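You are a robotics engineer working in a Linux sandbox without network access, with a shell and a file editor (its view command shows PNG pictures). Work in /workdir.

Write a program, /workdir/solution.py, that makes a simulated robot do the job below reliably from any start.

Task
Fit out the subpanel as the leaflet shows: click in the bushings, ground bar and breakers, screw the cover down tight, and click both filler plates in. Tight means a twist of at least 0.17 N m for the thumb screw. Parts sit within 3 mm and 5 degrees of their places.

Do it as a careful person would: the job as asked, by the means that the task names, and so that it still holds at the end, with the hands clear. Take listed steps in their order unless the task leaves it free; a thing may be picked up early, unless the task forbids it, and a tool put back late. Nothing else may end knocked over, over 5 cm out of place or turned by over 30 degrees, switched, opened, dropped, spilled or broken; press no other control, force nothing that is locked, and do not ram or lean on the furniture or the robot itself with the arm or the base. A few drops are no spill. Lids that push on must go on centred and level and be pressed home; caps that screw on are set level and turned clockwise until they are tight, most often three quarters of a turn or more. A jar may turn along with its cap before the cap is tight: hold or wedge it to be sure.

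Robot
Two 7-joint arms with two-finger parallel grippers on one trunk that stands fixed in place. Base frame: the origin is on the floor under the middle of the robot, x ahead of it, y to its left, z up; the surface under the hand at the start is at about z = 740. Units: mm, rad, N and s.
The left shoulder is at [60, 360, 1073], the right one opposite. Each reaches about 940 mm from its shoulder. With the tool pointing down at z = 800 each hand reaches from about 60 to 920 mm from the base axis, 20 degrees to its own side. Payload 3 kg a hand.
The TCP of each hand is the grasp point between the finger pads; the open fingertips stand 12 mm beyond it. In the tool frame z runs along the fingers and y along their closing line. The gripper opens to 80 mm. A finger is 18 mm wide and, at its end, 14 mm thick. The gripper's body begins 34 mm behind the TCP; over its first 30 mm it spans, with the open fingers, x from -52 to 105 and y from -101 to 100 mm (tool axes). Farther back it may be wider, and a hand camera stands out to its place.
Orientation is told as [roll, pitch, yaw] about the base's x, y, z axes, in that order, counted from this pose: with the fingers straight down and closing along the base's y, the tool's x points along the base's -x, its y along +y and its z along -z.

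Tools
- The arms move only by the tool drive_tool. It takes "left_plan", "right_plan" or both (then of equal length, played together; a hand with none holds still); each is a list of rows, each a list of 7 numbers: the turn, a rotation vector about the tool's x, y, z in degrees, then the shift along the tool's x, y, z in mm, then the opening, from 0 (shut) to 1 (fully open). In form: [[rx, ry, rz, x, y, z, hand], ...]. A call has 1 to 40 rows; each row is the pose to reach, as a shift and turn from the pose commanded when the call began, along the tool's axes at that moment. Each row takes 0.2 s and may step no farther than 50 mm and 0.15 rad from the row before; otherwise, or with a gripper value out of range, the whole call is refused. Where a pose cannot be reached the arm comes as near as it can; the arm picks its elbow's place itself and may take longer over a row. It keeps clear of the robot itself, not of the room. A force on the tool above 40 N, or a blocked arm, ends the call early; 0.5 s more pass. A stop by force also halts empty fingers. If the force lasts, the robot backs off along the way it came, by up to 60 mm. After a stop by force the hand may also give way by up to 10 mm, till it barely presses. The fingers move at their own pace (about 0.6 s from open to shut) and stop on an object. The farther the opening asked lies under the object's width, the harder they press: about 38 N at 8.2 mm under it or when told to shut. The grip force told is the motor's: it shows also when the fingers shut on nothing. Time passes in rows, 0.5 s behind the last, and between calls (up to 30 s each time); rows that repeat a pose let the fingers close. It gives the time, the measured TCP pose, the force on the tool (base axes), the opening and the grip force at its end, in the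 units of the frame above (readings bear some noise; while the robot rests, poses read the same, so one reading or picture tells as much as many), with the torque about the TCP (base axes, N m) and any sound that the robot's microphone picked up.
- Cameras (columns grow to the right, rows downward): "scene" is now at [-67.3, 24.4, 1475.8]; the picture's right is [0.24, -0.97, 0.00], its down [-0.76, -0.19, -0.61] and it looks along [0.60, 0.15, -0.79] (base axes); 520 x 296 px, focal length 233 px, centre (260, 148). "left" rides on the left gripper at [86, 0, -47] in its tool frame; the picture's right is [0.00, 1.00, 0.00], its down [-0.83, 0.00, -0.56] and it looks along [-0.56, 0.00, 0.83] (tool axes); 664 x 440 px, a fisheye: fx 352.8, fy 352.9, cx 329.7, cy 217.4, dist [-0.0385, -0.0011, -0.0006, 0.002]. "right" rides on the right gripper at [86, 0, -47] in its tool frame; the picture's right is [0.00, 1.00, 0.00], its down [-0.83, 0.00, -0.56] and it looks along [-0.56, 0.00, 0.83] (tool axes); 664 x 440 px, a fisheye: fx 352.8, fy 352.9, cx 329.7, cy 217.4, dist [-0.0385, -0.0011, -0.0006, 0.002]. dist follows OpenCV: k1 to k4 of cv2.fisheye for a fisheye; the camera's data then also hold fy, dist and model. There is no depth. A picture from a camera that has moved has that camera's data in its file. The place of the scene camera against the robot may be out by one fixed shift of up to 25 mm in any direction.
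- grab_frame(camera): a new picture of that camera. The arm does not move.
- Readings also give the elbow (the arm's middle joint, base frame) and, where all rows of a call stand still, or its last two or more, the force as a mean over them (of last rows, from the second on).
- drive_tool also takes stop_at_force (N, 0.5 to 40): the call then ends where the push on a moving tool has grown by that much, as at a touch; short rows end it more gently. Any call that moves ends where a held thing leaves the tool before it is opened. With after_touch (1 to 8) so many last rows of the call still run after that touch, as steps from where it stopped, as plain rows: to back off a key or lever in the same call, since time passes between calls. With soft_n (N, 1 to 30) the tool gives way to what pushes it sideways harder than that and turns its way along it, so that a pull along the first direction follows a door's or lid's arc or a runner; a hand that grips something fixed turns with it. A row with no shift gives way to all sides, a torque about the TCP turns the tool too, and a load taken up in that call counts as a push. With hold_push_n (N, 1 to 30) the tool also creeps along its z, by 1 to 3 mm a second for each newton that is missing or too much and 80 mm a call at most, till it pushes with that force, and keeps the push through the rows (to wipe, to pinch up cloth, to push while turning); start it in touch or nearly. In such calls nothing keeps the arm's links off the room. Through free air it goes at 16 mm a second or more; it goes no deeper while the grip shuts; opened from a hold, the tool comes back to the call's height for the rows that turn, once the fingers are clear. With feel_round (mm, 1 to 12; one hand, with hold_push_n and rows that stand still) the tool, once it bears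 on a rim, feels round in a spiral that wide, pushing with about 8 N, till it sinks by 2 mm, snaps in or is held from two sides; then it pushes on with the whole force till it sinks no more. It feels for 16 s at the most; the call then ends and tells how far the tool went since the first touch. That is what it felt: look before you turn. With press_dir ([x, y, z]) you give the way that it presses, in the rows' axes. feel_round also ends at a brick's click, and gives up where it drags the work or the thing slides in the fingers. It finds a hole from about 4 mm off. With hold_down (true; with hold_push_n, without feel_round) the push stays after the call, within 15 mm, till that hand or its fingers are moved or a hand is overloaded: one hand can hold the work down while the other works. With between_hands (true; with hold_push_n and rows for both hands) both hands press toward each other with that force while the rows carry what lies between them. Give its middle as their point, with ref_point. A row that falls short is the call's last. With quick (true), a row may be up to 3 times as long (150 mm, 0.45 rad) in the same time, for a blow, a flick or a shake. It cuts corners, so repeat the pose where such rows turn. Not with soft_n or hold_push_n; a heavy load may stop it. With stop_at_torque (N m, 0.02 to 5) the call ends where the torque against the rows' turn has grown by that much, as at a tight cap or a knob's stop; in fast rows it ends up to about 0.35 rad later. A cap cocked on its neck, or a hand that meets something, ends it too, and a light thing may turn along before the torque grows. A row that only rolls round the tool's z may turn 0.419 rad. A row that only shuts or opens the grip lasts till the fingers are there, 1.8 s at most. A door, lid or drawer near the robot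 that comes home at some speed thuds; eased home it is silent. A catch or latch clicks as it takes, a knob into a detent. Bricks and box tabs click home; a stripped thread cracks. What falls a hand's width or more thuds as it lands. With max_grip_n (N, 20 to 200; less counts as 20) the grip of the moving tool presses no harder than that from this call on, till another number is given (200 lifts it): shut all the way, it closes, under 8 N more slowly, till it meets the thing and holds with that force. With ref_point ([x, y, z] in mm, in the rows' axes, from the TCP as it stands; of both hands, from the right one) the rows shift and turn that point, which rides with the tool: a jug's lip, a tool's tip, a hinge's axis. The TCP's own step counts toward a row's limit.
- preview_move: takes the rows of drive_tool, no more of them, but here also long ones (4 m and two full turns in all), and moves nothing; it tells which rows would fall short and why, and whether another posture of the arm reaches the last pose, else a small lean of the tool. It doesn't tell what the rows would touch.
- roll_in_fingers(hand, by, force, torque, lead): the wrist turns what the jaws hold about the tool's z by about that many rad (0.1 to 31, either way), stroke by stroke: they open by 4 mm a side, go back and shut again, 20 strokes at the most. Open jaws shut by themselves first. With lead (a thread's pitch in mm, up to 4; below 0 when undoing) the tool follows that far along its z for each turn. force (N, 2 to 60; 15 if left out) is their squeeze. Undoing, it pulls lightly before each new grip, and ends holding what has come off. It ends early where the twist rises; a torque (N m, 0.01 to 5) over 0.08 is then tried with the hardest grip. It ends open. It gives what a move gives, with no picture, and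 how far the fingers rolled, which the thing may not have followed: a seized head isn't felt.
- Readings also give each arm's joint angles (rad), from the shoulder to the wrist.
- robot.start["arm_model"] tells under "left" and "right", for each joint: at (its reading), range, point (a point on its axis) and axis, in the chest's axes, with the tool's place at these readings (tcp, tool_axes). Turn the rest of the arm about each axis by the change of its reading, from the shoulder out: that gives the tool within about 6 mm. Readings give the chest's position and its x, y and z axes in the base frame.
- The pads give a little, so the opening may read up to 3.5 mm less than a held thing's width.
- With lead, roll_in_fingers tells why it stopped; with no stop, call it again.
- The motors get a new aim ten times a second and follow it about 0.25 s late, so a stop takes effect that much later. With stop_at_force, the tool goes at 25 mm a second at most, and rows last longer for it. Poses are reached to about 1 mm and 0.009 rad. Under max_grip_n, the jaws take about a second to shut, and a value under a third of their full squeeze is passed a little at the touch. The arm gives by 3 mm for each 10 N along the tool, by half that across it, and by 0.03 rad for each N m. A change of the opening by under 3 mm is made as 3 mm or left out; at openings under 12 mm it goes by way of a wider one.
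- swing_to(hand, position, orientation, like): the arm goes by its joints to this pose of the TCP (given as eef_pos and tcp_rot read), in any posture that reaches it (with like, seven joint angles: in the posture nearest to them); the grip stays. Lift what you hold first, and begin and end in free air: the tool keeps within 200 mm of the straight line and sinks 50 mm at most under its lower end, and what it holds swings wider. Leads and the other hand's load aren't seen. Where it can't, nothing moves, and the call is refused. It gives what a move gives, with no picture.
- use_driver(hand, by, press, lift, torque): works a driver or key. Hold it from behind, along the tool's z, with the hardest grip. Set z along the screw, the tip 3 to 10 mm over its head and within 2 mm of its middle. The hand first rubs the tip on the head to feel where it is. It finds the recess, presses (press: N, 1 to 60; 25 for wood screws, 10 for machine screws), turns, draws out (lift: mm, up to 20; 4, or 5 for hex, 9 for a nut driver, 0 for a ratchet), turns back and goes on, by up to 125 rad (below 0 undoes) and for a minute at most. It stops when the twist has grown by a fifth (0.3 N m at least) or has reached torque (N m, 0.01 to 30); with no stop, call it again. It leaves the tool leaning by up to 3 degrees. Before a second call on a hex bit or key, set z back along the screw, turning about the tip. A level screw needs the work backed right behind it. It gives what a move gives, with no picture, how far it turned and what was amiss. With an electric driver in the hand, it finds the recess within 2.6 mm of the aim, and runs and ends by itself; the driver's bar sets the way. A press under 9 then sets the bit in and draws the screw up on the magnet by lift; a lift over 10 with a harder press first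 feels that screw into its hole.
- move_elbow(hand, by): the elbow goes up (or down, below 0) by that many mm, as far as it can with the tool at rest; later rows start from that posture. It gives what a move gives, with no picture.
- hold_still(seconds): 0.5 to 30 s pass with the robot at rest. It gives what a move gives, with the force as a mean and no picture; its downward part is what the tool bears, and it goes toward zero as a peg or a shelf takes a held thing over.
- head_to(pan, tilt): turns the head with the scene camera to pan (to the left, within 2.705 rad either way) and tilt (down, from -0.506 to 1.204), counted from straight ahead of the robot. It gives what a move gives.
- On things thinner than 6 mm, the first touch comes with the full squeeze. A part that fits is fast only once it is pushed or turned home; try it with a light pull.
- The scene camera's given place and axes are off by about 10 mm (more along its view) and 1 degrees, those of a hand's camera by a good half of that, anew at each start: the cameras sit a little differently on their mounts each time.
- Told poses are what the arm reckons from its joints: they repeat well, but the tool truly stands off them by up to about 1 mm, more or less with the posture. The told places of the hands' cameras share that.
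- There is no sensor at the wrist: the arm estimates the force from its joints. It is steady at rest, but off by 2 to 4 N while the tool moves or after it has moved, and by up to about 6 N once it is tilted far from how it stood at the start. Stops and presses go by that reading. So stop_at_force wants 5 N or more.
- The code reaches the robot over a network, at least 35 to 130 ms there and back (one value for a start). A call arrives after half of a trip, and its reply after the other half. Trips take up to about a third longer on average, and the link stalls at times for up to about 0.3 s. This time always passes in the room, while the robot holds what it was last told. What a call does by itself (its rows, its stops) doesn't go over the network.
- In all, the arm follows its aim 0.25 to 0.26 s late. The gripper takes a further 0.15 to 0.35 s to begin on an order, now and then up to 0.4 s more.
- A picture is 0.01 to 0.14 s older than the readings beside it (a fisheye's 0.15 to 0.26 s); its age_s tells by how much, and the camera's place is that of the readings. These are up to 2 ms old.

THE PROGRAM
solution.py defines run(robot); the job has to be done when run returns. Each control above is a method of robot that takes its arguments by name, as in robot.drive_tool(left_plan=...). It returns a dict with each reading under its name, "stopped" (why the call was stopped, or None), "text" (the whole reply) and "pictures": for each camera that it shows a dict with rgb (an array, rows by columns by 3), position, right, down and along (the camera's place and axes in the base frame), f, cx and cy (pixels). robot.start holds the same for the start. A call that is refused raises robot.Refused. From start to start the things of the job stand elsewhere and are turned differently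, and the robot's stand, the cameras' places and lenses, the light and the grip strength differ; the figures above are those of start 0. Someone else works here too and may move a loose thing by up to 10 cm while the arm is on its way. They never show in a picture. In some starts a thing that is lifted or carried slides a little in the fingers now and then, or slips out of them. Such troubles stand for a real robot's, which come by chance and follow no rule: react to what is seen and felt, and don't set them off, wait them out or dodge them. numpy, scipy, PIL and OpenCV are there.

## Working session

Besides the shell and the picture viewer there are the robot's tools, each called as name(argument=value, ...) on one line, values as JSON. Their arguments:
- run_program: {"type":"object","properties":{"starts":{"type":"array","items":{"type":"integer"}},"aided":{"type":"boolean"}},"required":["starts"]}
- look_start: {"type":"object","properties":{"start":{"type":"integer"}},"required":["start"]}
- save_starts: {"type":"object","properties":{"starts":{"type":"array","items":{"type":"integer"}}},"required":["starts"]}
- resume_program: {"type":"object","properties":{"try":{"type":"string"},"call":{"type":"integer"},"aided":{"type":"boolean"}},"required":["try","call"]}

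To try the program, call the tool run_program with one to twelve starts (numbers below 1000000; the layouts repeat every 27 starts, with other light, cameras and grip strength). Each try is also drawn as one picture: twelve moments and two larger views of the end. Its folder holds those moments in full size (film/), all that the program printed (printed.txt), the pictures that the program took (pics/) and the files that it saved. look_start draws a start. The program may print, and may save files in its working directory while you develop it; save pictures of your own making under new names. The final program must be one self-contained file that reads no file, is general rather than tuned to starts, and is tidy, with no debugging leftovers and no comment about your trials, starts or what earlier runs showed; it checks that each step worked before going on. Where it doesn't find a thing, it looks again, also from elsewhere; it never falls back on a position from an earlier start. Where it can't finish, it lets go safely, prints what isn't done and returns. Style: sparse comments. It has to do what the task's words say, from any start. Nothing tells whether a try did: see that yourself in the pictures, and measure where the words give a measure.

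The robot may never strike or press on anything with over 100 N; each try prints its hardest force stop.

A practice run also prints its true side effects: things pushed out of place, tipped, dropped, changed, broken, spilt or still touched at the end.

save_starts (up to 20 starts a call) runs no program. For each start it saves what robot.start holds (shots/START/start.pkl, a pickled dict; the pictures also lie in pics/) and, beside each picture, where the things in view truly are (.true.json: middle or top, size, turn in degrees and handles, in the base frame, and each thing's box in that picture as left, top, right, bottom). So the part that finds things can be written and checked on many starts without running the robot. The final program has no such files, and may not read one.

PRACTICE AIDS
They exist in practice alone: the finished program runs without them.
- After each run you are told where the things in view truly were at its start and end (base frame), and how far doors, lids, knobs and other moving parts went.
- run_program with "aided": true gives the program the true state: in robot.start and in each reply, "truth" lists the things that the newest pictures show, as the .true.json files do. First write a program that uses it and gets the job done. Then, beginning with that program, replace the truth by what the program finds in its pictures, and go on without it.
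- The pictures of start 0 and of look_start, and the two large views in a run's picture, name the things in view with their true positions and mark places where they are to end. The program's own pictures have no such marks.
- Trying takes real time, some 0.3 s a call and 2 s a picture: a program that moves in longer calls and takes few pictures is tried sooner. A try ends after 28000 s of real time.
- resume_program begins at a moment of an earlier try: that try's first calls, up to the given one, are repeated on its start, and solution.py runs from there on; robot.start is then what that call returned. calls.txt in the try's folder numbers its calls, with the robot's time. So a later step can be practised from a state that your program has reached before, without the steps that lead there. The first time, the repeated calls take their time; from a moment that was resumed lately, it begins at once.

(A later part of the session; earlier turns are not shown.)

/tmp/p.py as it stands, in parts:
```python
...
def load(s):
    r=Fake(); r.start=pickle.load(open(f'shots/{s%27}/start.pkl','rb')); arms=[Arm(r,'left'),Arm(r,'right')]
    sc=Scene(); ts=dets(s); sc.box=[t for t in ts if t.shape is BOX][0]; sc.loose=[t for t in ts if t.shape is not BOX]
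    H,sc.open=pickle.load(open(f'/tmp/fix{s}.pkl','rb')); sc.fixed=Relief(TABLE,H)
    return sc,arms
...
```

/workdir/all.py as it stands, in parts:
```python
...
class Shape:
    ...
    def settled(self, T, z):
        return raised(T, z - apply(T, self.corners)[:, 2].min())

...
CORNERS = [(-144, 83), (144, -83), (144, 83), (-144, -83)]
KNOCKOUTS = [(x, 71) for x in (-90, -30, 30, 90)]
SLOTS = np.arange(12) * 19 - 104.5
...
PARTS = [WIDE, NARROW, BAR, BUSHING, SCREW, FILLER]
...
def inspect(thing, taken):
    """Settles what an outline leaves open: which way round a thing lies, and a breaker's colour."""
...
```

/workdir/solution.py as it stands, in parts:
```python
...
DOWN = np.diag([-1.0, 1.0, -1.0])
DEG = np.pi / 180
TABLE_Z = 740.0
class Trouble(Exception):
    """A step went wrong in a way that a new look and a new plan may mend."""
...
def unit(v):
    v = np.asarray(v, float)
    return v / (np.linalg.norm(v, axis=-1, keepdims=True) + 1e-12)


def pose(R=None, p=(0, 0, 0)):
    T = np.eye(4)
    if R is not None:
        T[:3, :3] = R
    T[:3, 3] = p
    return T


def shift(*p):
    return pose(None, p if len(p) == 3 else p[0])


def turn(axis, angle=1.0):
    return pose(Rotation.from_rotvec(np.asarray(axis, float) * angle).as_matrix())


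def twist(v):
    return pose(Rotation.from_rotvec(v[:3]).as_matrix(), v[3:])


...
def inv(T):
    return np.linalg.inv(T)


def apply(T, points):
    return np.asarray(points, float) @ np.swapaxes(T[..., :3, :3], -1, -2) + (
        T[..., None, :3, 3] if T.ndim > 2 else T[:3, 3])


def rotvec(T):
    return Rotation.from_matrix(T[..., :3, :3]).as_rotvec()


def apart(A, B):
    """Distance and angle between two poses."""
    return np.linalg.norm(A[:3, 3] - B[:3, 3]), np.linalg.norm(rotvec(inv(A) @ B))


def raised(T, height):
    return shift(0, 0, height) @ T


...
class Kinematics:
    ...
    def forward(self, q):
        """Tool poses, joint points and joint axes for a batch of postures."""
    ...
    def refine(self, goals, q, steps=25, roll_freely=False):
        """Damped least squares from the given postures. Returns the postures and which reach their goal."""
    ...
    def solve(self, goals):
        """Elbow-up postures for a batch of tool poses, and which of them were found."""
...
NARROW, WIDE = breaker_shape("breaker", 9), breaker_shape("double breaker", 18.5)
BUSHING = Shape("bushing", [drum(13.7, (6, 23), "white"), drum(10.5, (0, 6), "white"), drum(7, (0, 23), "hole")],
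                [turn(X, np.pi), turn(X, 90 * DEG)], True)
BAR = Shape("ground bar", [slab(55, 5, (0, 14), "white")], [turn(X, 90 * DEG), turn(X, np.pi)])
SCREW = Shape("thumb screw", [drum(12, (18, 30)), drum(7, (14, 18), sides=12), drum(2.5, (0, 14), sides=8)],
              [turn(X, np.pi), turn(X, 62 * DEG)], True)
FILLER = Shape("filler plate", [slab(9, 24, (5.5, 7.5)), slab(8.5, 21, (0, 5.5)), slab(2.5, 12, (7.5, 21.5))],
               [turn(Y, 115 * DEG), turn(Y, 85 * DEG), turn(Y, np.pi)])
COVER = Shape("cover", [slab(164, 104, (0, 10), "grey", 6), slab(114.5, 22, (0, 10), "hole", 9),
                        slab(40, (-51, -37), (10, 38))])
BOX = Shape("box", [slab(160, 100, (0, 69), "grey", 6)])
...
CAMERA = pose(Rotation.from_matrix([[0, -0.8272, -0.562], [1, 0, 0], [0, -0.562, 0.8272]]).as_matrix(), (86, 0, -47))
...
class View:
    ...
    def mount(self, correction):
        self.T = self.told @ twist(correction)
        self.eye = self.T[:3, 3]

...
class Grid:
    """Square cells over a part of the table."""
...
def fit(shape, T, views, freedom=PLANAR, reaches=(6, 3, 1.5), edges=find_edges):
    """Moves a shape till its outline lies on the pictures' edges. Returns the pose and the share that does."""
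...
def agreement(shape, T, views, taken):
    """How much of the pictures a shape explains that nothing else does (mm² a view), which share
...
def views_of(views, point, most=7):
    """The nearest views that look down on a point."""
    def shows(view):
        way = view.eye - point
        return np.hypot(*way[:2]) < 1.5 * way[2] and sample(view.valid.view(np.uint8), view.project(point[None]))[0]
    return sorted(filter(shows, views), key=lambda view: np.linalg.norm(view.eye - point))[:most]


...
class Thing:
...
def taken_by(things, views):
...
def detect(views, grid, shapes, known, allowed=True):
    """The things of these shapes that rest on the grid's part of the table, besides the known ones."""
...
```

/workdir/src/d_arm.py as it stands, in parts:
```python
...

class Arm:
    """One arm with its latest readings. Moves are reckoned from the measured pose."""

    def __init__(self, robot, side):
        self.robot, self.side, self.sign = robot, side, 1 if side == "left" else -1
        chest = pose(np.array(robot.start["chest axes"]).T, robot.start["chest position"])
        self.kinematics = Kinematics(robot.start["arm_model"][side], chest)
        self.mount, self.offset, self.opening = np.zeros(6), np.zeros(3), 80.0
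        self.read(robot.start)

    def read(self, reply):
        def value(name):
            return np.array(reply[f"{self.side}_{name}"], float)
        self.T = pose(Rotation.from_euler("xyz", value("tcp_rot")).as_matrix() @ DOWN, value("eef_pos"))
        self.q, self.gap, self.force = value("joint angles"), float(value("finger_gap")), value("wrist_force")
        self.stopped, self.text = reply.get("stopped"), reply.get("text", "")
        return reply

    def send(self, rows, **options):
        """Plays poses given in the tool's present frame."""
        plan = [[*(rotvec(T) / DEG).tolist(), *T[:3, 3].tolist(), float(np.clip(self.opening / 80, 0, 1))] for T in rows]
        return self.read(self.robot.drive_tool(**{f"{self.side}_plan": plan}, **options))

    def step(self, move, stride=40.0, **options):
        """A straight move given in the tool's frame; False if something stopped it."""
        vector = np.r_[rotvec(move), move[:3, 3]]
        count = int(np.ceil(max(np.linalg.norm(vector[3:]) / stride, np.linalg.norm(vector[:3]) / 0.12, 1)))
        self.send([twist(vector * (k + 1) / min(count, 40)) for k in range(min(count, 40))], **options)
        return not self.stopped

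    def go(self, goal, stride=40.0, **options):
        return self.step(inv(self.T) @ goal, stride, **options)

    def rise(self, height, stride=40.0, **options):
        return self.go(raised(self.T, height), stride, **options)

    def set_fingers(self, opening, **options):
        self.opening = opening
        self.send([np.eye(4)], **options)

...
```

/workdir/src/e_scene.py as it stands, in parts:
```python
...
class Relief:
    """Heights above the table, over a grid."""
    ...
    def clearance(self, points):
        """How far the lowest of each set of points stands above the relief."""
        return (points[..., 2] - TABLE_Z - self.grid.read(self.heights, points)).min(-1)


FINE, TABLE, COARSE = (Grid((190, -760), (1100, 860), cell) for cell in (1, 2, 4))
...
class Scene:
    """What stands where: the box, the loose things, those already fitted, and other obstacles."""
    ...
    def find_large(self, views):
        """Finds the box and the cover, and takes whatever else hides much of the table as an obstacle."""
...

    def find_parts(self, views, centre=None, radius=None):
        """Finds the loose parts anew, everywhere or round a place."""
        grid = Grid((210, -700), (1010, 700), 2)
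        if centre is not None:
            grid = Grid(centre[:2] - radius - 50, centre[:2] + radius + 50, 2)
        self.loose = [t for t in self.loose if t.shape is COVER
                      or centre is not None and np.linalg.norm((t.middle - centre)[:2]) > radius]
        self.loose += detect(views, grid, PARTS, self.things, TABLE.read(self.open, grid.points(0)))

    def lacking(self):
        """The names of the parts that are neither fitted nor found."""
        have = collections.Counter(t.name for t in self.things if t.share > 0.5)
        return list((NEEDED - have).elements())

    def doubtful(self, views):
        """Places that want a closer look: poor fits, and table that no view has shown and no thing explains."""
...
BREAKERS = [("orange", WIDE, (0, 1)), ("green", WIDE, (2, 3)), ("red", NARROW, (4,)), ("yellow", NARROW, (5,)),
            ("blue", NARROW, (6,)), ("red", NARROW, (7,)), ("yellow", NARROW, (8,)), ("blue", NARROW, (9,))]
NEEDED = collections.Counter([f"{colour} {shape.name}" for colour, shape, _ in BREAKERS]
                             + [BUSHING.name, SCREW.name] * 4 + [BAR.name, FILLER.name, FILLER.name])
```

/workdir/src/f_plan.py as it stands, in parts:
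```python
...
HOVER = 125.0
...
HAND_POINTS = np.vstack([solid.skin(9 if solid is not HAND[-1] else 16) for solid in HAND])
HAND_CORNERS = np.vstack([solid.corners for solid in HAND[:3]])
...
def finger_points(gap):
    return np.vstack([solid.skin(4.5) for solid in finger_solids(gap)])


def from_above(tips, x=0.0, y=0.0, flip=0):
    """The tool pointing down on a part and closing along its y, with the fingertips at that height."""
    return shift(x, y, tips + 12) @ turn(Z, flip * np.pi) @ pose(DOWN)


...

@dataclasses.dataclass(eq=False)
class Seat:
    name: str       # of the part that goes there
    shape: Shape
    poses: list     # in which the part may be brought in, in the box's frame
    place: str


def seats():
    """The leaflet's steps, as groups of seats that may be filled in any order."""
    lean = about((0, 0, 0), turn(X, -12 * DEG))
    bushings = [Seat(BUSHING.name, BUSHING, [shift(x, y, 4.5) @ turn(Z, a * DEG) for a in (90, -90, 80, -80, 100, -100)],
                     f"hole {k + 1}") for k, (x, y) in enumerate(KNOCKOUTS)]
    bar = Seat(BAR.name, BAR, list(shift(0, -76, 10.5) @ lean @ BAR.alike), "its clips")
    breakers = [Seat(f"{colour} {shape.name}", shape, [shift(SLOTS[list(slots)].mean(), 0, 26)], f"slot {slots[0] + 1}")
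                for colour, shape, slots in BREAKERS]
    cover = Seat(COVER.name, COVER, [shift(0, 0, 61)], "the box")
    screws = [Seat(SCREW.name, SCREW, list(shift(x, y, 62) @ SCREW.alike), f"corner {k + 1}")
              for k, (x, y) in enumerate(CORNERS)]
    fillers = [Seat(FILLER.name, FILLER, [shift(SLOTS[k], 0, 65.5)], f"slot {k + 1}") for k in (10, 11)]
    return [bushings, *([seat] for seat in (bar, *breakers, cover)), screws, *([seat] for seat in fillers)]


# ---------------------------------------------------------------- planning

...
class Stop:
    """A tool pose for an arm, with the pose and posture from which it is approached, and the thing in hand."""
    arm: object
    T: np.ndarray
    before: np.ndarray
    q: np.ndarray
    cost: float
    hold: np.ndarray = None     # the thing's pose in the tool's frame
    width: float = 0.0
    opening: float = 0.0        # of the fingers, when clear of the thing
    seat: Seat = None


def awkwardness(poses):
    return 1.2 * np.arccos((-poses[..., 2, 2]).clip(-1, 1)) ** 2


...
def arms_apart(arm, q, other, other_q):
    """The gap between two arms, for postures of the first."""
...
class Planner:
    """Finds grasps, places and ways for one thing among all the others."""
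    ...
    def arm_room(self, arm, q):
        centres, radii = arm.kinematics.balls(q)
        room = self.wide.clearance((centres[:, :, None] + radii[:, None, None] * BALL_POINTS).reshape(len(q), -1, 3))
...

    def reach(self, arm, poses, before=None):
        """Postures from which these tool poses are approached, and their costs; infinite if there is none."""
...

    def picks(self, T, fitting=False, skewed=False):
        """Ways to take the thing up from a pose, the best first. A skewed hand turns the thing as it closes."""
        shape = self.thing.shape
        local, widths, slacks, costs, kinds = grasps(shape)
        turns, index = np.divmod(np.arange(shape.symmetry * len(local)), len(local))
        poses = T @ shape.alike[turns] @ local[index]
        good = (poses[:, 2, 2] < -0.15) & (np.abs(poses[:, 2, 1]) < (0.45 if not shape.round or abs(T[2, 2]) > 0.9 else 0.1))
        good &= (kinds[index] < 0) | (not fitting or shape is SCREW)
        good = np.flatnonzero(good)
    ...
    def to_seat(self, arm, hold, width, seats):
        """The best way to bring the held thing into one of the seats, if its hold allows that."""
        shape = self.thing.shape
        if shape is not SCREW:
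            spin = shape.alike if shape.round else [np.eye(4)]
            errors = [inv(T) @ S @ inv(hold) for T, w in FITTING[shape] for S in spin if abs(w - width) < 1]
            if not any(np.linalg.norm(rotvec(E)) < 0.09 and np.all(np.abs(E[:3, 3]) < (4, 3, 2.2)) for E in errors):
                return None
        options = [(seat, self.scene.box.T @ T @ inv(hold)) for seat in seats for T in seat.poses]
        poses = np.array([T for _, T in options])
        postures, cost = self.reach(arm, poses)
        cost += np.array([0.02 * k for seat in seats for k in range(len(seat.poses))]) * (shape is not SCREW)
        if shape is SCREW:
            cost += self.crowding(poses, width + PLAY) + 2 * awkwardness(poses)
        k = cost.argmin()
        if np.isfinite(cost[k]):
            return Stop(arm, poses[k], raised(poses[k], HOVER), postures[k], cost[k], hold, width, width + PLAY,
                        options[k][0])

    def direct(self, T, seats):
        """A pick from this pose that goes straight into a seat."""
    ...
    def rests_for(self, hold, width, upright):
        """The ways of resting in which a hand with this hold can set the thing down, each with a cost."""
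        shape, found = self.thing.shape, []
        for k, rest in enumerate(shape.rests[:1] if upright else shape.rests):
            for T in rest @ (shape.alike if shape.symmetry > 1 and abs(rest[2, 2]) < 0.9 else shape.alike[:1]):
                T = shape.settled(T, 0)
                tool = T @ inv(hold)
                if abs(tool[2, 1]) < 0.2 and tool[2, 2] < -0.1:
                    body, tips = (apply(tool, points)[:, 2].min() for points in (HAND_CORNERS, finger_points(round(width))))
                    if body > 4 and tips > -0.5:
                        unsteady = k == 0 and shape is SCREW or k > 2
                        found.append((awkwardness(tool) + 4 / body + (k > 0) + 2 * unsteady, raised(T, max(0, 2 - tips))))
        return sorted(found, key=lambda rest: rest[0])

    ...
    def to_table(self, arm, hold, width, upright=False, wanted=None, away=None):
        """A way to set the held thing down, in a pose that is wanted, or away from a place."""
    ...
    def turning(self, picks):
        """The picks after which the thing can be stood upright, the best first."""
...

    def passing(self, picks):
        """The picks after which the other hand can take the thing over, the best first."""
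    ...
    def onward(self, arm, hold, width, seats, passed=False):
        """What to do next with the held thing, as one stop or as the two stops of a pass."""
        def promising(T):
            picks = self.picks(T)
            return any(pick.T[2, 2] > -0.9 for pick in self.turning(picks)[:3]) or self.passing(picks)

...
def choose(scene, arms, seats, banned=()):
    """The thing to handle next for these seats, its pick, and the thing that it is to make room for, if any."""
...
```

```bash
cd /workdir; python - <<'E'
p='src/d_arm.py'; s=open(p).read()
s=s.replace('''        self.mount, self.offset, self.opening = np.zeros(6), np.zeros(3), 80.0
''','''        self.mount, self.offset, self.opening = np.zeros(6), np.zeros(3), 80.0
        self.thing, self.hold, self.width = None, None, 0.0
        self.clicked = False
''')
s=s.replace('''        return reply

    def send(''','''        self.clicked |= any("snap" in line or "click" in line for line in self.text.splitlines() if "heard" in line)
        if self.thing and self.opening == 0 and not self.holds(self.width):
            raise Lost(self)

    def holds(self, width):
        return max(0.5 * width, width - 5) < self.gap < width + 2.5

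    def send(''')
s=s.replace("        return self.read(self.robot.drive_tool(","        self.read(self.robot.drive_tool(")
s=s.replace('''    def set_fingers(''','''    def settle(self, goal):
        for _ in range(3):
            self.go(goal, 25)
            if np.all(np.array(apart(self.T, goal)) < (0.45, 0.005)):
                break

    def lower(self, goal):
        """Goes to a pose with care; False if it met something on the way."""
        for _ in range(2):
            if self.go(goal, 10, stop_at_force=8) or apart(self.T, goal)[0] < 2.5:
                return apart(self.T, goal)[0] < 4
        return False

    def feel(self, depth, force=5):
        """Goes down till it touches, and stays there with a light push. Returns whether it touched."""
        if self.rise(-depth, 1.5, stop_at_force=force):
            return False
        self.rise(-2.5)
        return True

    def set_fingers(''')
s=s.replace('''class Arm:''','''class Lost(Trouble):
    """What a hand held has slipped out of it."""

    def __init__(self, arm):
        super().__init__(f"the {arm.thing.name} slipped out of the {arm.side} hand")
        self.arm = arm


class Arm:''')
s+='''
    def calibrate(self, views):
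        self.offset = np.mean([view.told[:3, 3] - (view.tool @ CAMERA)[:3, 3] for view in views], axis=0)
        for view in views:
            view.told[:3, 3] -= self.offset
            view.mount(np.zeros(6))
        self.mount = calibrate(views, Grid((200, -750), (1000, 850), 1.5))[0]
'''
open(p,'w').write(s)

p='src/e_scene.py'; s=open(p).read()
a=s.index("    def find_parts("); b=s.index("    def lacking(")
s=s[:a]+'''    def confirm(self, thing, views):
        """Fits a thing to new views. Returns whether they bear it out, or None if they hardly show it."""
        seen_in = views_of(taken_by([t for t in self.things if t is not thing], views), thing)
        if not seen_in:
            return None
        T, share = fit(thing.shape, thing.T, seen_in, reaches=(6, 4, 2.5, 1.5))
        _, new, bare = agreement(thing.shape, T, seen_in)
        if share < 0.45 or new < 0.45 or bare > 0.13:
            return False
        thing.T, thing.share = T, max(share, 0.51)
        inspect(thing, seen_in)
        return True

    def find_parts(self, views, centre=None, radius=170):
        """Checks the loose things and looks for those that lack, everywhere or round a place."""
        low, high = np.array((210, -700)), np.array((1010, 700))
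        if centre is not None:
            low, high = np.maximum(low, centre[:2] - radius), np.minimum(high, centre[:2] + radius)
        for thing in list(self.loose):
            if np.all((low < thing.middle[:2]) & (thing.middle[:2] < high)):
                if thing.share <= 0.5 or self.confirm(thing, views) is False:
                    self.loose.remove(thing)
        lacking = self.lacking()
        if COVER.name in lacking:
            grid = Grid(low - 100, high + 150, 5)
            self.loose += detect(views, grid, [COVER], self.things, np.ones(grid.shape, bool))[:1]
        if lacking:
            grid = Grid(low, high, 2)
            self.loose += detect(views, grid, PARTS, self.things, TABLE.read(self.open, grid.points(0)))
        if not self.lacking():
            self.loose = [t for t in self.loose if t.share > 0.5]

'''+s[b:]
s=s.replace("[BAR.name, FILLER.name, FILLER.name])","[BAR.name, COVER.name] + [FILLER.name] * 2)")
open(p,'w').write(s)

p='src/f_plan.py'; s=open(p).read()
s=s.replace('''    def picks(self, T,''','''    def ways(self, arm, goal):
        """Clear ways from the arm's posture to another, each as the postures to swing through."""
        kinematics, other = arm.kinematics, next(a for a in self.arms if a is not arm)
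        points = [HAND_CORNERS, HAND_POINTS[::8], finger_points(round(arm.gap))[::12]]
        points = np.vstack(points + ([apply(arm.hold, arm.thing.shape.skin)] if arm.thing else []))

        def room(q):
            return np.min([self.wide.clearance(apply(kinematics.forward(q)[0], points)), self.arm_room(arm, q),
                           arms_apart(arm, q, other, other.q)[1] - 10], axis=0)

        def lifted(q, height):
            T = kinematics.forward(q[None])[0]
            return kinematics.refine(shift(-0.3 * height * (T[0, 0, 3] > 650), 0, height) @ T, q[None], 12)[0][0]

        def split(a, b):
            p = kinematics.forward(np.linspace(a, b, 13))[0][:, :3, 3]
            bent = np.linalg.norm(p - np.linspace(p[0], p[-1], 13), axis=1).max()
            if bent < 110 and p[:, 2].min() > min(p[0, 2], p[-1, 2]) - 25:
                return [b]
            return split(a, (a + b) / 2) + split((a + b) / 2, b)

        least = min(15, room(np.array([arm.q, goal])).min() - 4)
        middle = (arm.q + goal) / 2
        options = itertools.chain(
            [[]], ([lifted(middle, h)] for h in (50, 120)),
            ([lifted(arm.q, h), lifted(goal, h)] for h in (60, 130, 220)),
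            ([lifted(arm.q, 100), lifted(middle + self.random.normal(0, 0.3, 7), 150), lifted(goal, 100)] for _ in range(40)))
        for vias in options:
            legs = list(itertools.pairwise([arm.q, *vias, goal]))
            if all(room(np.linspace(a, b, int(np.abs(b - a).max() / 0.04) + 4)).min() > least for a, b in legs):
                yield [q for a, b in legs for q in split(a, b)]

    def viewpoint(self, arm, eye, target):
        """A tool pose and posture that put the arm's camera at the eye and turn it to the target."""
        along = unit(target - eye)
        right = unit(np.cross(along, Y))
        camera = pose(np.c_[right, np.cross(along, right), along], eye)
        poses = np.array([camera @ turn(Z, roll * DEG) @ turn(X, nod * DEG) @ inv(CAMERA)
                          for roll in range(0, 360, 30) for nod in (0, 12)])
        q, cost = self.reach(arm, poses, poses)
        cost += 0.2 * np.abs(q - arm.q).sum(1) + 0.5 * awkwardness(poses)
        cost[self.wide.clearance(apply(poses, np.vstack([HAND_POINTS, finger_points(80)]))) < 25] = np.inf
        if np.isfinite(cost.min()):
            return poses[cost.argmin()], q[cost.argmin()]

    def picks(self, T,''')
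s=s.replace("    seat: Seat = None\n","    seat: Seat = None\n",1)
s=s.replace('''            return any(pick.T[2, 2] > -0.9 for pick in self.turning(picks)[:3]) or self.passing(picks)''','''            return (any(pick.T[2, 2] > -0.95 for pick in self.turning(picks)[:3]) or self.passing(picks)
                    or self.direct(T, seats))''')
s=s.replace('''                    if body > 4 and tips > -0.5:
                        unsteady = k == 0 and shape is SCREW or k > 2
                        found.append((awkwardness(tool) + 4 / body + (k > 0) + 2 * unsteady,''','''                    if body > 4 and tips > -0.5:
                        unsteady = k == 0 and shape is SCREW or k > 2
                        found.append((awkwardness(tool) + 4 / body + (k > 0) + 3 * unsteady,''')
open(p,'w').write(s)
E
cat > src/g_job.py <<'E'


# ---------------------------------------------------------------- the job

def view_pose(x, y, height, heading, slant):
    """The tool pose that has the hand's camera at this place, looking that far off the vertical."""
    return (shift(x, y, TABLE_Z + height) @ turn(Z, heading * DEG) @ turn(Y, (34.2 - slant) * DEG) @ pose(DOWN)
            @ shift(-CAMERA[:3, 3]))


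CALIBRATION = ([(370 - 86 * np.cos(a * DEG), 100 - 86 * np.sin(a * DEG), 167, a, 34.2) for a in (-90, 0, 90, 180)]
               + [(370 + 50 * np.cos(a * DEG), 100 + 50 * np.sin(a * DEG), 240, a, 0) for a in (135, 45, -45, -135)])
OVERVIEW = {
    "left": [(570, 100, 330, -90, 5), (780, 80, 410, 180, 5), (820, 300, 410, 180, 0), (800, 520, 400, 180, 10),
             (600, 330, 330, 90, 10), (600, 620, 330, -90, 10), (330, 560, 330, 0, 20), (330, 320, 330, 0, 25)],
    "right": [(330, -80, 330, 30, 20), (570, -100, 330, 90, 10), (790, -90, 410, 180, 5), (850, -280, 410, 180, -5),
              (830, -500, 400, 180, 10), (600, -330, 330, -90, 5), (600, -580, 330, 90, 20), (330, -320, 330, 0, 25),
              (330, -560, 330, 20, 20)],
}
IN_THE_PADS = [1, 3, 5]     # a held thing can only turn about the closing line and slide along the pads


def rings(*radii):
    return [(0, 0)] + [(r * np.cos(a), r * np.sin(a)) for k, r in enumerate(radii)
                       for a in (np.arange(6) + k / 2) * np.pi / 3]


# How each part goes in: the height over its seat at which it is still free, the height under which it has
# entered, and the offsets to try in the box's frame.
Entry = collections.namedtuple("Entry", "free entered offsets")
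ENTRIES = {
    BUSHING: Entry(10, 3.8, rings(1.3, 2.5)),
    BAR: Entry(15, 6.3, [(0, 0), (1.4, 0), (-1.4, 0), (0, -1.5), (2.8, -0.7), (-2.8, -0.7), (1.4, -1.5), (-1.4, -1.5)]),
    NARROW: Entry(14, 3.5, rings(1.3, 2.5)),
    WIDE: Entry(14, 3.5, rings(1.3, 2.5)),
    COVER: Entry(22, 2.0, rings(1.2, 2.4)),
    SCREW: Entry(13, 4.8, rings(1.7, 3.2)),
    FILLER: Entry(9, 3.5, rings(1.0, 2.0)),
}


class Job:
    def __init__(self, robot):
        self.robot, self.scene, self.banned = robot, Scene(), []
        self.arms = [Arm(robot, side) for side in ("left", "right")]
        self.groups = seats()

    def other(self, arm):
        return next(a for a in self.arms if a is not arm)

    def planner(self):
        return Planner(self.scene, self.arms, next((a.thing for a in self.arms if a.thing), None), banned=self.banned)

    # ------------------------------------------------------------ getting about

    def swing(self, arm, T, q):
        for _ in range(4):
            way = next(itertools.islice(self.planner().ways(arm, q), _, None), None)
            if way is None:
                break
            try:
                for via in way[:-1]:
                    arm.swing(arm.kinematics.forward(via[None])[0][0], via)
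                arm.swing(T, q)
            except self.robot.Refused:
                continue
            if apart(arm.T, T)[0] < 12:
                return
        raise Trouble(f"the {arm.side} arm finds no clear way")

    def park(self, arm):
        T = shift(300, 680 * arm.sign, 1080) @ pose(DOWN)
        if apart(arm.T, T)[0] > 30:
            self.swing(arm, T, arm.kinematics.solve(T)[0][0])

    def travel(self, arm, T, q):
        self.park(self.other(arm))
        self.swing(arm, T, q)

    def clear_off(self, arm):
        """Lifts a hand, with whatever it holds, well over the work."""
        height = np.clip(TABLE_Z + 170 - arm.T[2, 3], 0, HOVER)
        if height > 5 and arm.go(raised(arm.T, min(25, height)), 8, stop_at_force=20):
            arm.rise(height - min(25, height))

    # ------------------------------------------------------------ looking

    def pictures_from(self, arm, places):
        views = []
        for T, q in places:
            try:
                self.travel(arm, T, q)
            except Lost:
                raise
            except Trouble:
                continue
            views.append(arm.look())
        return views

    def survey(self):
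        """Pictures of the whole table; the first round also shows how the cameras sit."""
        views = []
        for arm in self.arms:
            fresh = not arm.mount.any()
            poses = np.array([view_pose(*place) for place in CALIBRATION * fresh + OVERVIEW[arm.side]])
            postures, found = arm.kinematics.solve(poses)
            mine = self.pictures_from(arm, zip(poses[found], postures[found]))
            if fresh:
                arm.calibrate(mine)
            views += mine
        if not self.scene.box and not self.scene.find_large(views):
            raise Trouble("the box or its cover is not to be seen")
        self.scene.find_parts(views)
        for place in self.scene.doubtful(views)[:6]:
            if self.scene.lacking():
                self.look_round(place)

    def look_round(self, place):
        """Looks at a place from several sides and brings the scene up to date there."""
        planner, target, views = self.planner(), np.r_[place[:2], TABLE_Z], []
        start = planner.random.uniform(0, 2 * np.pi)
        for arm in sorted(self.arms, key=lambda a: -a.sign * (place[1] - 20)):
            for radius, height in ((100, 270), (200, 330)):
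                for a in start + np.arange(5) * 0.4 * np.pi:
                    eye = target + (radius * np.cos(a), radius * np.sin(a), height)
                    found = len(views) < 5 and planner.viewpoint(arm, eye, target)
                    views += self.pictures_from(arm, [found] if found else [])
            if len(views) >= 3:
                break
        if views:
            self.scene.find_parts(views, target)

    def look_at_load(self, arm):
        """Measures how the thing sits in the hand."""
        thing, view = arm.thing, arm.look()
        taken = taken_by([t for t in self.scene.things if t is not thing], [view])
        freedom = np.kron(np.eye(2), arm.T[:3, :3])[:, IN_THE_PADS]
        T, share = fit(thing.shape, arm.T @ arm.hold, taken, freedom, (4, 2.5, 1.5, 1))
        self.note("load", thing, T, share, inv(arm.T) @ T @ inv(arm.hold))

    def locate_box(self, arm):
        """The box's pose as this arm sees it from where it stands."""
        scene, view = self.scene, arm.look()
        if arm.thing:
            arm.thing.T = arm.T @ arm.hold
        taken = taken_by(scene.fitted + scene.loose, [view])
        T, share = fit(BOX, scene.box.T, taken, reaches=(4, 2.5, 1.5))
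        self.note("box", scene.box, T, share, inv(scene.box.T) @ T)
        return T if share > 0.3 and apart(T, scene.box.T)[0] < 5 else scene.box.T

    def note(self, *_):
        pass

    # ------------------------------------------------------------ handling

    def grip(self, thing, stop, goal):
        arm = stop.arm
        error = inv(arm.T) @ goal
        arm.set_fingers(0)
        if not arm.holds(stop.width):
            arm.set_fingers(stop.opening)
            raise Trouble(f"the {arm.side} hand did not get hold of the {thing.name}")
        slid = np.zeros(6)
        slid[IN_THE_PADS] = np.r_[rotvec(error), error[:3, 3]][IN_THE_PADS]
        arm.thing, arm.hold, arm.width = thing, twist(slid) @ stop.hold, stop.width

    def release(self, arm, opening):
        arm.thing.T = arm.T @ arm.hold
        arm.thing = None
        arm.set_fingers(opening)

    def pick(self, thing, stop):
        arm, planned, name = stop.arm, thing.T, thing.name
        self.travel(arm, stop.before, stop.q)
        arm.opening = stop.opening
        arm.go(stop.before)
        if not self.scene.confirm(thing, [arm.look()]):
            raise Trouble(f"the {name} is not where it was")
        self.note("pick", thing, thing.T, thing.share, inv(planned) @ thing.T)
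        moved = thing.T @ inv(planned) if not thing.shape.round or abs(planned[2, 2]) < 0.9 else shift(thing.T[:3, 3] - planned[:3, 3])
        goal = moved @ stop.T
        if thing.name != name or np.any(np.array(apart(goal, stop.T)) > (4, 0.08)):
            return False
        arm.go(raised(goal, 75))
        if not arm.lower(goal):
            raise Trouble(f"the {arm.side} hand met something on its way to the {name}")
        self.grip(thing, stop, goal)
        arm.rise(15, 5)
        arm.rise(HOVER - 15, 25)
        self.look_at_load(arm)
        return True

    def put_down(self, stop):
        arm, thing = stop.arm, stop.arm.thing
        self.travel(arm, stop.before, stop.q)
        arm.go(raised(stop.T, 75), 25)
        if not arm.lower(raised(stop.T, 6)):
            raise Trouble(f"the {thing.name} met something on its way down")
        arm.rise(-8, 1.5, stop_at_force=5)
        self.release(arm, stop.opening)
        thing.T = thing.shape.settled(stop.T @ stop.hold, TABLE_Z)
        arm.rise(30, 8)
        arm.rise(HOVER - 30)

    def pass_over(self, give, take):
        giver, taker, thing = give.arm, take.arm, give.arm.thing
        self.travel(giver, give.T, give.q)
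        giver.settle(give.T)
        self.swing(taker, take.before, take.q)
        taker.opening = take.opening
        goal = giver.T @ giver.hold @ inv(take.hold)
        taker.settle(goal @ shift(0, 0, -45))
        self.note("pass", thing, taker.look() and giver.T @ giver.hold, 0, np.eye(4))
        if not taker.lower(goal):
            taker.step(shift(0, 0, -100), 20)
            raise Trouble("the hands met in passing")
        self.grip(thing, take, goal)
        self.release(giver, give.opening)
        giver.step(shift(0, 0, -25), 8)
        giver.step(shift(0, 0, -75))
        taker.step(shift(0, 0, -30), 10)
        self.park(giver)
        self.look_at_load(taker)

    # ------------------------------------------------------------ fitting

    def enter(self, arm, goal, box):
        """Feels the held part into its seat, trying a little aside where it doesn't go in."""
        shape = arm.thing.shape
        entry = ENTRIES[shape]
        if shape in (NARROW, WIDE):
            beside = shift(3 * box[:3, 0]) @ goal
            arm.settle(raised(beside, 72))
            if not arm.lower(raised(beside, 20)):
                return False
        else:
            arm.settle(raised(goal, 72))
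            if not arm.lower(raised(goal, entry.free + 3)):
                return False
        for offset in entry.offsets:
            aim = shift(box[:3, :2] @ offset) @ goal
            arm.settle(raised(aim, entry.free))
            arm.feel(entry.free + 4)
            height = arm.T[2, 3] - goal[2, 3]
            self.note("feel", arm.thing, None, height, inv(box) @ arm.T @ inv(goal) @ box)
            if height < entry.entered:
                return True
            arm.rise(max(entry.free - height, 0) + 2, 5)
        return False

    def press(self, arm, force):
        """Pushes down till the part clicks or the force is reached."""
        arm.rise(-force / 2.2 - 3, 1.5, stop_at_force=force)
        self.note("press", None, None, arm.clicked, arm.T)
        return arm.clicked

    def press_home(self, arm, T, top):
        """Presses a part that lies in its seat with the shut fingertips."""
        planner = self.planner()
        poses = np.array([T @ from_above(top, flip=flip) for flip in (0, 1)])
        postures, cost = planner.reach(arm, poses)
        k = (cost + np.abs(postures - arm.q).sum(1)).argmin()
        if not np.isfinite(cost[k]):
            return False
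        if np.abs(postures[k] - arm.q).max() > 0.5:
            self.clear_off(arm)
            self.travel(arm, raised(poses[k], HOVER), postures[k])
        arm.go(raised(poses[k], 50))
        arm.set_fingers(0)
        arm.lower(raised(poses[k], 9))
        arm.feel(14)
        self.note("touch", None, None, arm.T[2, 3] - poses[k][2, 3], arm.T)
        self.press(arm, 32)
        arm.rise(25, 10)
        return arm.clicked

    def screw_down(self, arm, T):
        """Turns a screw that stands in its hole till it is tight."""
        upright = np.array([T @ S @ from_above(21) for S in SCREW.alike])
        postures, cost = self.planner().reach(arm, upright)
        k = (cost + np.abs(postures[:, 6])).argmin()
        self.travel(arm, raised(upright[k], HOVER), postures[k])
        arm.opening = 36
        arm.go(raised(upright[k], 30))
        arm.settle(raised(upright[k], 15))
        if not arm.lower(upright[k]):
            raise Trouble("the fingers met the screw")
        for _ in range(4):
            arm.read(self.robot.roll_in_fingers(hand=arm.side, by=20, torque=0.22, lead=1.0))
            self.note("roll", None, None, arm.stopped, arm.T)
            if arm.stopped:
                break
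        arm.set_fingers(0)
        tight = not arm.send([turn(Z, 0.03 * k) for k in range(1, 21)], stop_at_torque=0.35) and arm.stopped
        self.note("twist", None, None, arm.stopped, arm.T)
        arm.set_fingers(36)
        return tight

    def install(self, stop, box=None):
        arm, thing, shape = stop.arm, stop.arm.thing, stop.seat.shape
        self.travel(arm, stop.before, stop.q)
        box = self.locate_box(arm) if box is None else box
        goal = box @ inv(self.scene.box.T) @ stop.T
        arm.clicked = False
        if not self.enter(arm, goal, box):
            raise Trouble(f"the {thing.name} does not go into {stop.seat.place}")
        if shape in (NARROW, WIDE, FILLER, BUSHING) and not arm.clicked:
            self.press(arm, 16 if shape is BUSHING else 32)
        arm.rise(1.5)
        self.release(arm, stop.width + (6 if shape is BAR else 7))
        arm.step(shift(0, 0, -30), 6) if shape is BAR else arm.rise(30, 6)
        seated = box @ stop.seat.home
        done = arm.clicked or shape is COVER
        if shape is BAR:
            arm.rise(25)
            done = self.press_home(arm, seated @ shift(0, 2, 0) @ turn(Z, np.pi / 2), 16)
        elif shape is BUSHING and not done:
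            done = self.press_home(arm, seated @ turn(Z, np.pi / 2), 23)
        elif shape is SCREW:
            self.clear_off(arm)
            done = self.screw_down(arm, shift(*thing.T[:2, 3], seated[2, 3] + 6))
        self.clear_off(arm)
        thing.T = self.scene.box.T @ stop.seat.home
        self.scene.loose.remove(thing)
        self.scene.fitted.append(thing)
        if not done:
            print(f"the {thing.name} in {stop.seat.place} did not click or tighten")

    # ------------------------------------------------------------ the order of work

    def advance(self, group):
        """Takes one part a step on its way into one of a group's seats."""
        choice = choose(self.scene, self.arms, group, self.banned)
        if not choice:
            raise Trouble(f"no hand can get at a {group[0].name}")
        thing, stop, hindered = choice
        self.focus, self.attempt, arm, box = thing.middle, stop, stop.arm, None
        if thing.shape is COVER:
            seat = Planner(self.scene, self.arms, thing).to_seat(arm, stop.hold, stop.width, group)
            if seat:
                self.travel(arm, seat.before, seat.q)
                box = self.locate_box(arm)
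        if not self.pick(thing, stop):
            return
        planner = self.planner()
        if hindered:
            stop = planner.to_table(arm, arm.hold, arm.width, away=hindered.middle)
        else:
            stop = planner.onward(arm, arm.hold, arm.width, group)
        if isinstance(stop, tuple):
            self.pass_over(*stop)
            arm = self.other(arm)
            stop = planner.onward(arm, arm.hold, arm.width, group, passed=True)
        if not stop:
            raise Trouble(f"there is nowhere to take the {thing.name}")
        self.attempt = stop
        if stop.seat:
            self.install(stop, box)
            group.remove(stop.seat)
        else:
            self.put_down(stop)

    def recover(self, trouble):
        print(trouble)
        for arm in self.arms:
            if arm.thing and not arm.holds(arm.width):
                self.focus = arm.T[:3, 3]
                self.scene.loose.remove(arm.thing)
                arm.thing = None
        for arm in self.arms:
            self.clear_off(arm)
        for arm in self.arms:
            if arm.thing:
                self.put_down(self.planner().to_table(arm, arm.hold, arm.width))
        self.look_round(self.focus)

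    def run(self):
        if not self.scene.box:
            self.survey()
        while self.groups:
            troubles = 0
            for _ in range(12 * len(self.groups[0])):
                if not self.groups[0] or troubles > 3:
                    break
                try:
                    self.advance(self.groups[0])
                except Trouble as trouble:
                    troubles += 1
                    self.recover(trouble)
            for seat in self.groups.pop(0):
                print(f"not done: {seat.name} in {seat.place}")
        for arm in self.arms:
            self.park(arm)


def run(robot):
    Job(robot).run()
E
python - <<'E'
p='/workdir/src/f_plan.py'; s=open(p).read()
a=s.index("@dataclasses.dataclass(eq=False)\nclass Seat"); b=s.index("# ---------------------------------------------------------------- planning")
s=s[:a]+'''@dataclasses.dataclass(eq=False)
class Seat:
    name: str           # of the part that goes there
    shape: Shape
    place: str
    home: np.ndarray    # the part's pose there, in the box's frame
    ways: list = (np.eye(4),)   # poses in which it may be brought in, from home


def seats():
    """The leaflet's steps, as groups of seats that may be filled in any order."""
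    spins = [turn(Z, a * DEG) for a in (90, -90, 80, -80, 100, -100)]
    bushings = [Seat(BUSHING.name, BUSHING, f"hole {k + 1}", shift(x, y, 4.5), spins) for k, (x, y) in enumerate(KNOCKOUTS)]
    bar = Seat(BAR.name, BAR, "its clips", shift(0, -75, 11), list(shift(0, -1, 0) @ turn(X, -12 * DEG) @ BAR.alike))
    breakers = [Seat(f"{colour} {shape.name}", shape, f"slot {slots[0] + 1}", shift(SLOTS[list(slots)].mean(), 0, 26))
                for colour, shape, slots in BREAKERS]
    cover = Seat(COVER.name, COVER, "the box", shift(0, 0, 61))
    screws = [Seat(SCREW.name, SCREW, f"corner {k + 1}", shift(x, y, 58), list(shift(0, 0, 4) @ SCREW.alike))
              for k, (x, y) in enumerate(CORNERS)]
    fillers = [Seat(FILLER.name, FILLER, f"slot {k + 1}", shift(SLOTS[k], 0, 65.5)) for k in (10, 11)]
    return [bushings, *([seat] for seat in (bar, *breakers, cover)), screws, *([seat] for seat in fillers)]


'''+s[b:]
s=s.replace("self.scene.box.T @ T @ inv(hold)) for seat in seats for T in seat.poses]","self.scene.box.T @ seat.home @ T @ inv(hold)) for seat in seats for T in seat.ways]").replace("len(seat.poses)","len(seat.ways)")
open(p,'w').write(s)
E
cat > hooks.py <<'E'


# ---- development hooks
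import pickle, time, traceback, zlib, base64, os
np.set_printoptions(precision=1, suppress=True, linewidth=170)
LOG = []; STATE = {'calls': 0, 'pics': 0, 'truth': [], 'time': 0}
class Proxy:
    def __init__(self, robot): self._r = robot; self.start = robot.start; self.Refused = robot.Refused
    def __getattr__(self, name):
        def call(**k):
            STATE['calls'] += 1
            try: r = getattr(self._r, name)(**k)
            except self._r.Refused as e:
                print('   refused', name, str(e)[:200]); raise
            STATE['time'] = r.get('time', STATE['time'])
            if name == 'grab_frame': STATE['truth'] = r.get('truth') or []
            for l in r['text'].splitlines():
                if 'heard' in l or 'out of reach' in l or 'stopped' in l and 'as much as was asked' not in l: print(f'      [{STATE["calls"]}] {name}', l[:170])
            return r
        return call
_look = Arm.look
def look(self):
    v = _look(self); STATE['pics'] += 1; STATE['view'] = v
    LOG.append(dict(kind='view', n=STATE['pics'], call=STATE['calls'], side=self.side, told=v.told.copy(), tool=v.tool, gap=v.gap, mount=self.mount, focal=v.focal, centre=v.centre, dist=v.dist, png=cv2.imencode('.png', v.rgb)[1]))
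    return v
Arm.look = look
def pack(t): return (t.shape.name, t.T.copy(), t.colour, t.share)
def note(self, tag, thing, T, value, E):
    txt = f'   [{STATE["calls"]}|{STATE["pics"]}] {tag} {value if not isinstance(value, float) else round(value, 2)} '
    txt += f'{E[:3, 3]} {rotvec(E) / DEG}' if tag not in ('press', 'touch', 'roll', 'twist') else f'{apply(inv(self.scene.box.T), E[:3, 3])}'
    if T is not None:
        LOG.append(dict(kind='fit', tag=tag, n=STATE['pics'], shape=thing.shape.name, T=T, before=thing.T.copy(), E=E, things=[pack(t) for t in self.scene.things if t is not thing]))
        if STATE['truth'] and tag != 'box':
            m = apply(T, thing.shape.middle); u = min(STATE['truth'], key=lambda u: np.linalg.norm(u['centre'] - m)); txt += f' truth-est {u["centre"] - m} tilt {u["tilt"]}'
    print(txt[:230])
Job.note = note
def dump(job):
    sc = job.scene; names = [[s.place + s.name for s in g] for g in job.groups]
    return dict(box=pack(sc.box), loose=[pack(t) for t in sc.loose], fitted=[pack(t) for t in sc.fitted], fixed=sc.fixed.heights.astype(np.float16), open=np.packbits(sc.open), groups=names,
                arms=[(a.mount, a.offset, a.opening) for a in job.arms], calls=STATE['calls'])
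def restore(job, d):
    SH = {s.name: s for s in PARTS + [BOX, COVER]}; mk = lambda p: Thing(SH[p[0]], p[1], p[2], p[3]); sc = job.scene
    sc.box, sc.loose, sc.fitted = mk(d['box']), [mk(p) for p in d['loose']], [mk(p) for p in d['fitted']]
    sc.fixed = Relief(TABLE, d['fixed']); sc.open = np.unpackbits(d['open'])[:sc.open.size].reshape(TABLE.shape) > 0
    keep = sum(d['groups'], []); job.groups = [g for g in ([s for s in g if s.place + s.name in keep] for g in job.groups) if g]
    for a, (m, o, g) in zip(job.arms, d['arms']): a.mount, a.offset, a.opening = m, o, g
    STATE['calls'] = d['calls']
class Done(BaseException): pass
_advance = Job.advance
def advance(self, group):
    LOG.append(dict(kind='state', **dump(self)))
    STATE['steps'] = STATE.get('steps', 0) + 1
    if STATE['steps'] > STEPS or group[0].shape.name == UNTIL: raise Done
    print(f'== call {STATE["calls"]} t={STATE["time"]:.0f} wall={time.time() - STATE["t0"]:.0f}', group[0].name)
    _advance(self, group)
Job.advance = advance
def wrap(name):
    f = getattr(Job, name)
    def g(self, *a, **k):
        st = [s for s in a if isinstance(s, Stop)][-1]
        print(f'  {name}', a[0].name if name == 'pick' else '', st.arm.side, st.T[:3, 3].round(), 'tilt', int(np.arccos(np.clip(-st.T[2, 2], -1, 1)) / DEG), 'w', st.width, st.seat.place if st.seat else '')
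        return f(self, *a, **k)
    setattr(Job, name, g)
for n in ('pick', 'put_down', 'pass_over', 'install'): wrap(n)
def run(robot):
    STATE['t0'] = time.time(); job = Job(Proxy(robot))
    if RESUME: restore(job, pickle.loads(zlib.decompress(base64.b64decode(RESUME))))
    if SKIP: job.groups = [g for g in job.groups if g[0].shape.name not in SKIP]
    try: job.run()
    except Done: pass
    except Exception: traceback.print_exc(file=__import__('sys').stdout)
    print('END call', STATE['calls'], 't', STATE['time'], 'wall', round(time.time() - STATE['t0']))
    pickle.dump(LOG, open('log.pkl', 'wb'))
E
cat > build.py <<'E'
"""build.py [steps=N] [until=shape] [skip=a,b] [resume=try:call] | final"""
import sys,glob,pickle,zlib,base64
src=''.join(open(f).read() for f in sorted(glob.glob('/workdir/src/*.py')))
o=dict(a.split('=') for a in sys.argv[1:] if '=' in a)
if 'final' not in sys.argv:
    res=None
    if 'resume' in o:
        t,c=o['resume'].split(':'); d=[e for e in pickle.load(open(glob.glob(f'/workdir/runs/{t}*/log.pkl')[0],'rb')) if e['kind']=='state' and e['calls']==int(c)][0]
        res=base64.b64encode(zlib.compress(pickle.dumps(d))).decode()
    src+=open('/workdir/hooks.py').read()+f"\nSTEPS={o.get('steps',999)}; UNTIL={o.get('until')!r}; SKIP={o.get('skip','').split(',')!r}; RESUME={res!r}\n"
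open('/workdir/solution.py','w').write(src); compile(src,'s','exec'); print(len(src.splitlines()),'lines')
E
export OMP_NUM_THREADS=1 OPENBLAS_NUM_THREADS=1; python build.py until="double breaker"; timeout 300 python /tmp/p.py 37; head -12 runs/021_start34/calls.txt
```

```text
2036 lines
37 39 s 33 picks bus0r15>0:14 bar1l0>pass>0:0 breW2l44>0:45 breW2r44>0:45 bre2l0>2:0 bre2l22>0:67 bre1l22>0:67 bre1l22>0:67 bre2r22>0:67 bre2r14>0:75 bre1r22>0:67 scr1r0>pass>in0 pla0r30>0:29 pla0l15>0:15
1 2.2 s swing_to
2 4.6 s swing_to
3 6.1 s drive_tool
4 7.4 s hold_still
5 7.5 s grab_frame
6 9.1 s drive_tool
7 10.0 s drive_tool
8 11.2 s hold_still
9 11.3 s grab_frame
10 13.4 s drive_tool
11 14.6 s drive_tool
12 15.9 s drive_tool
```

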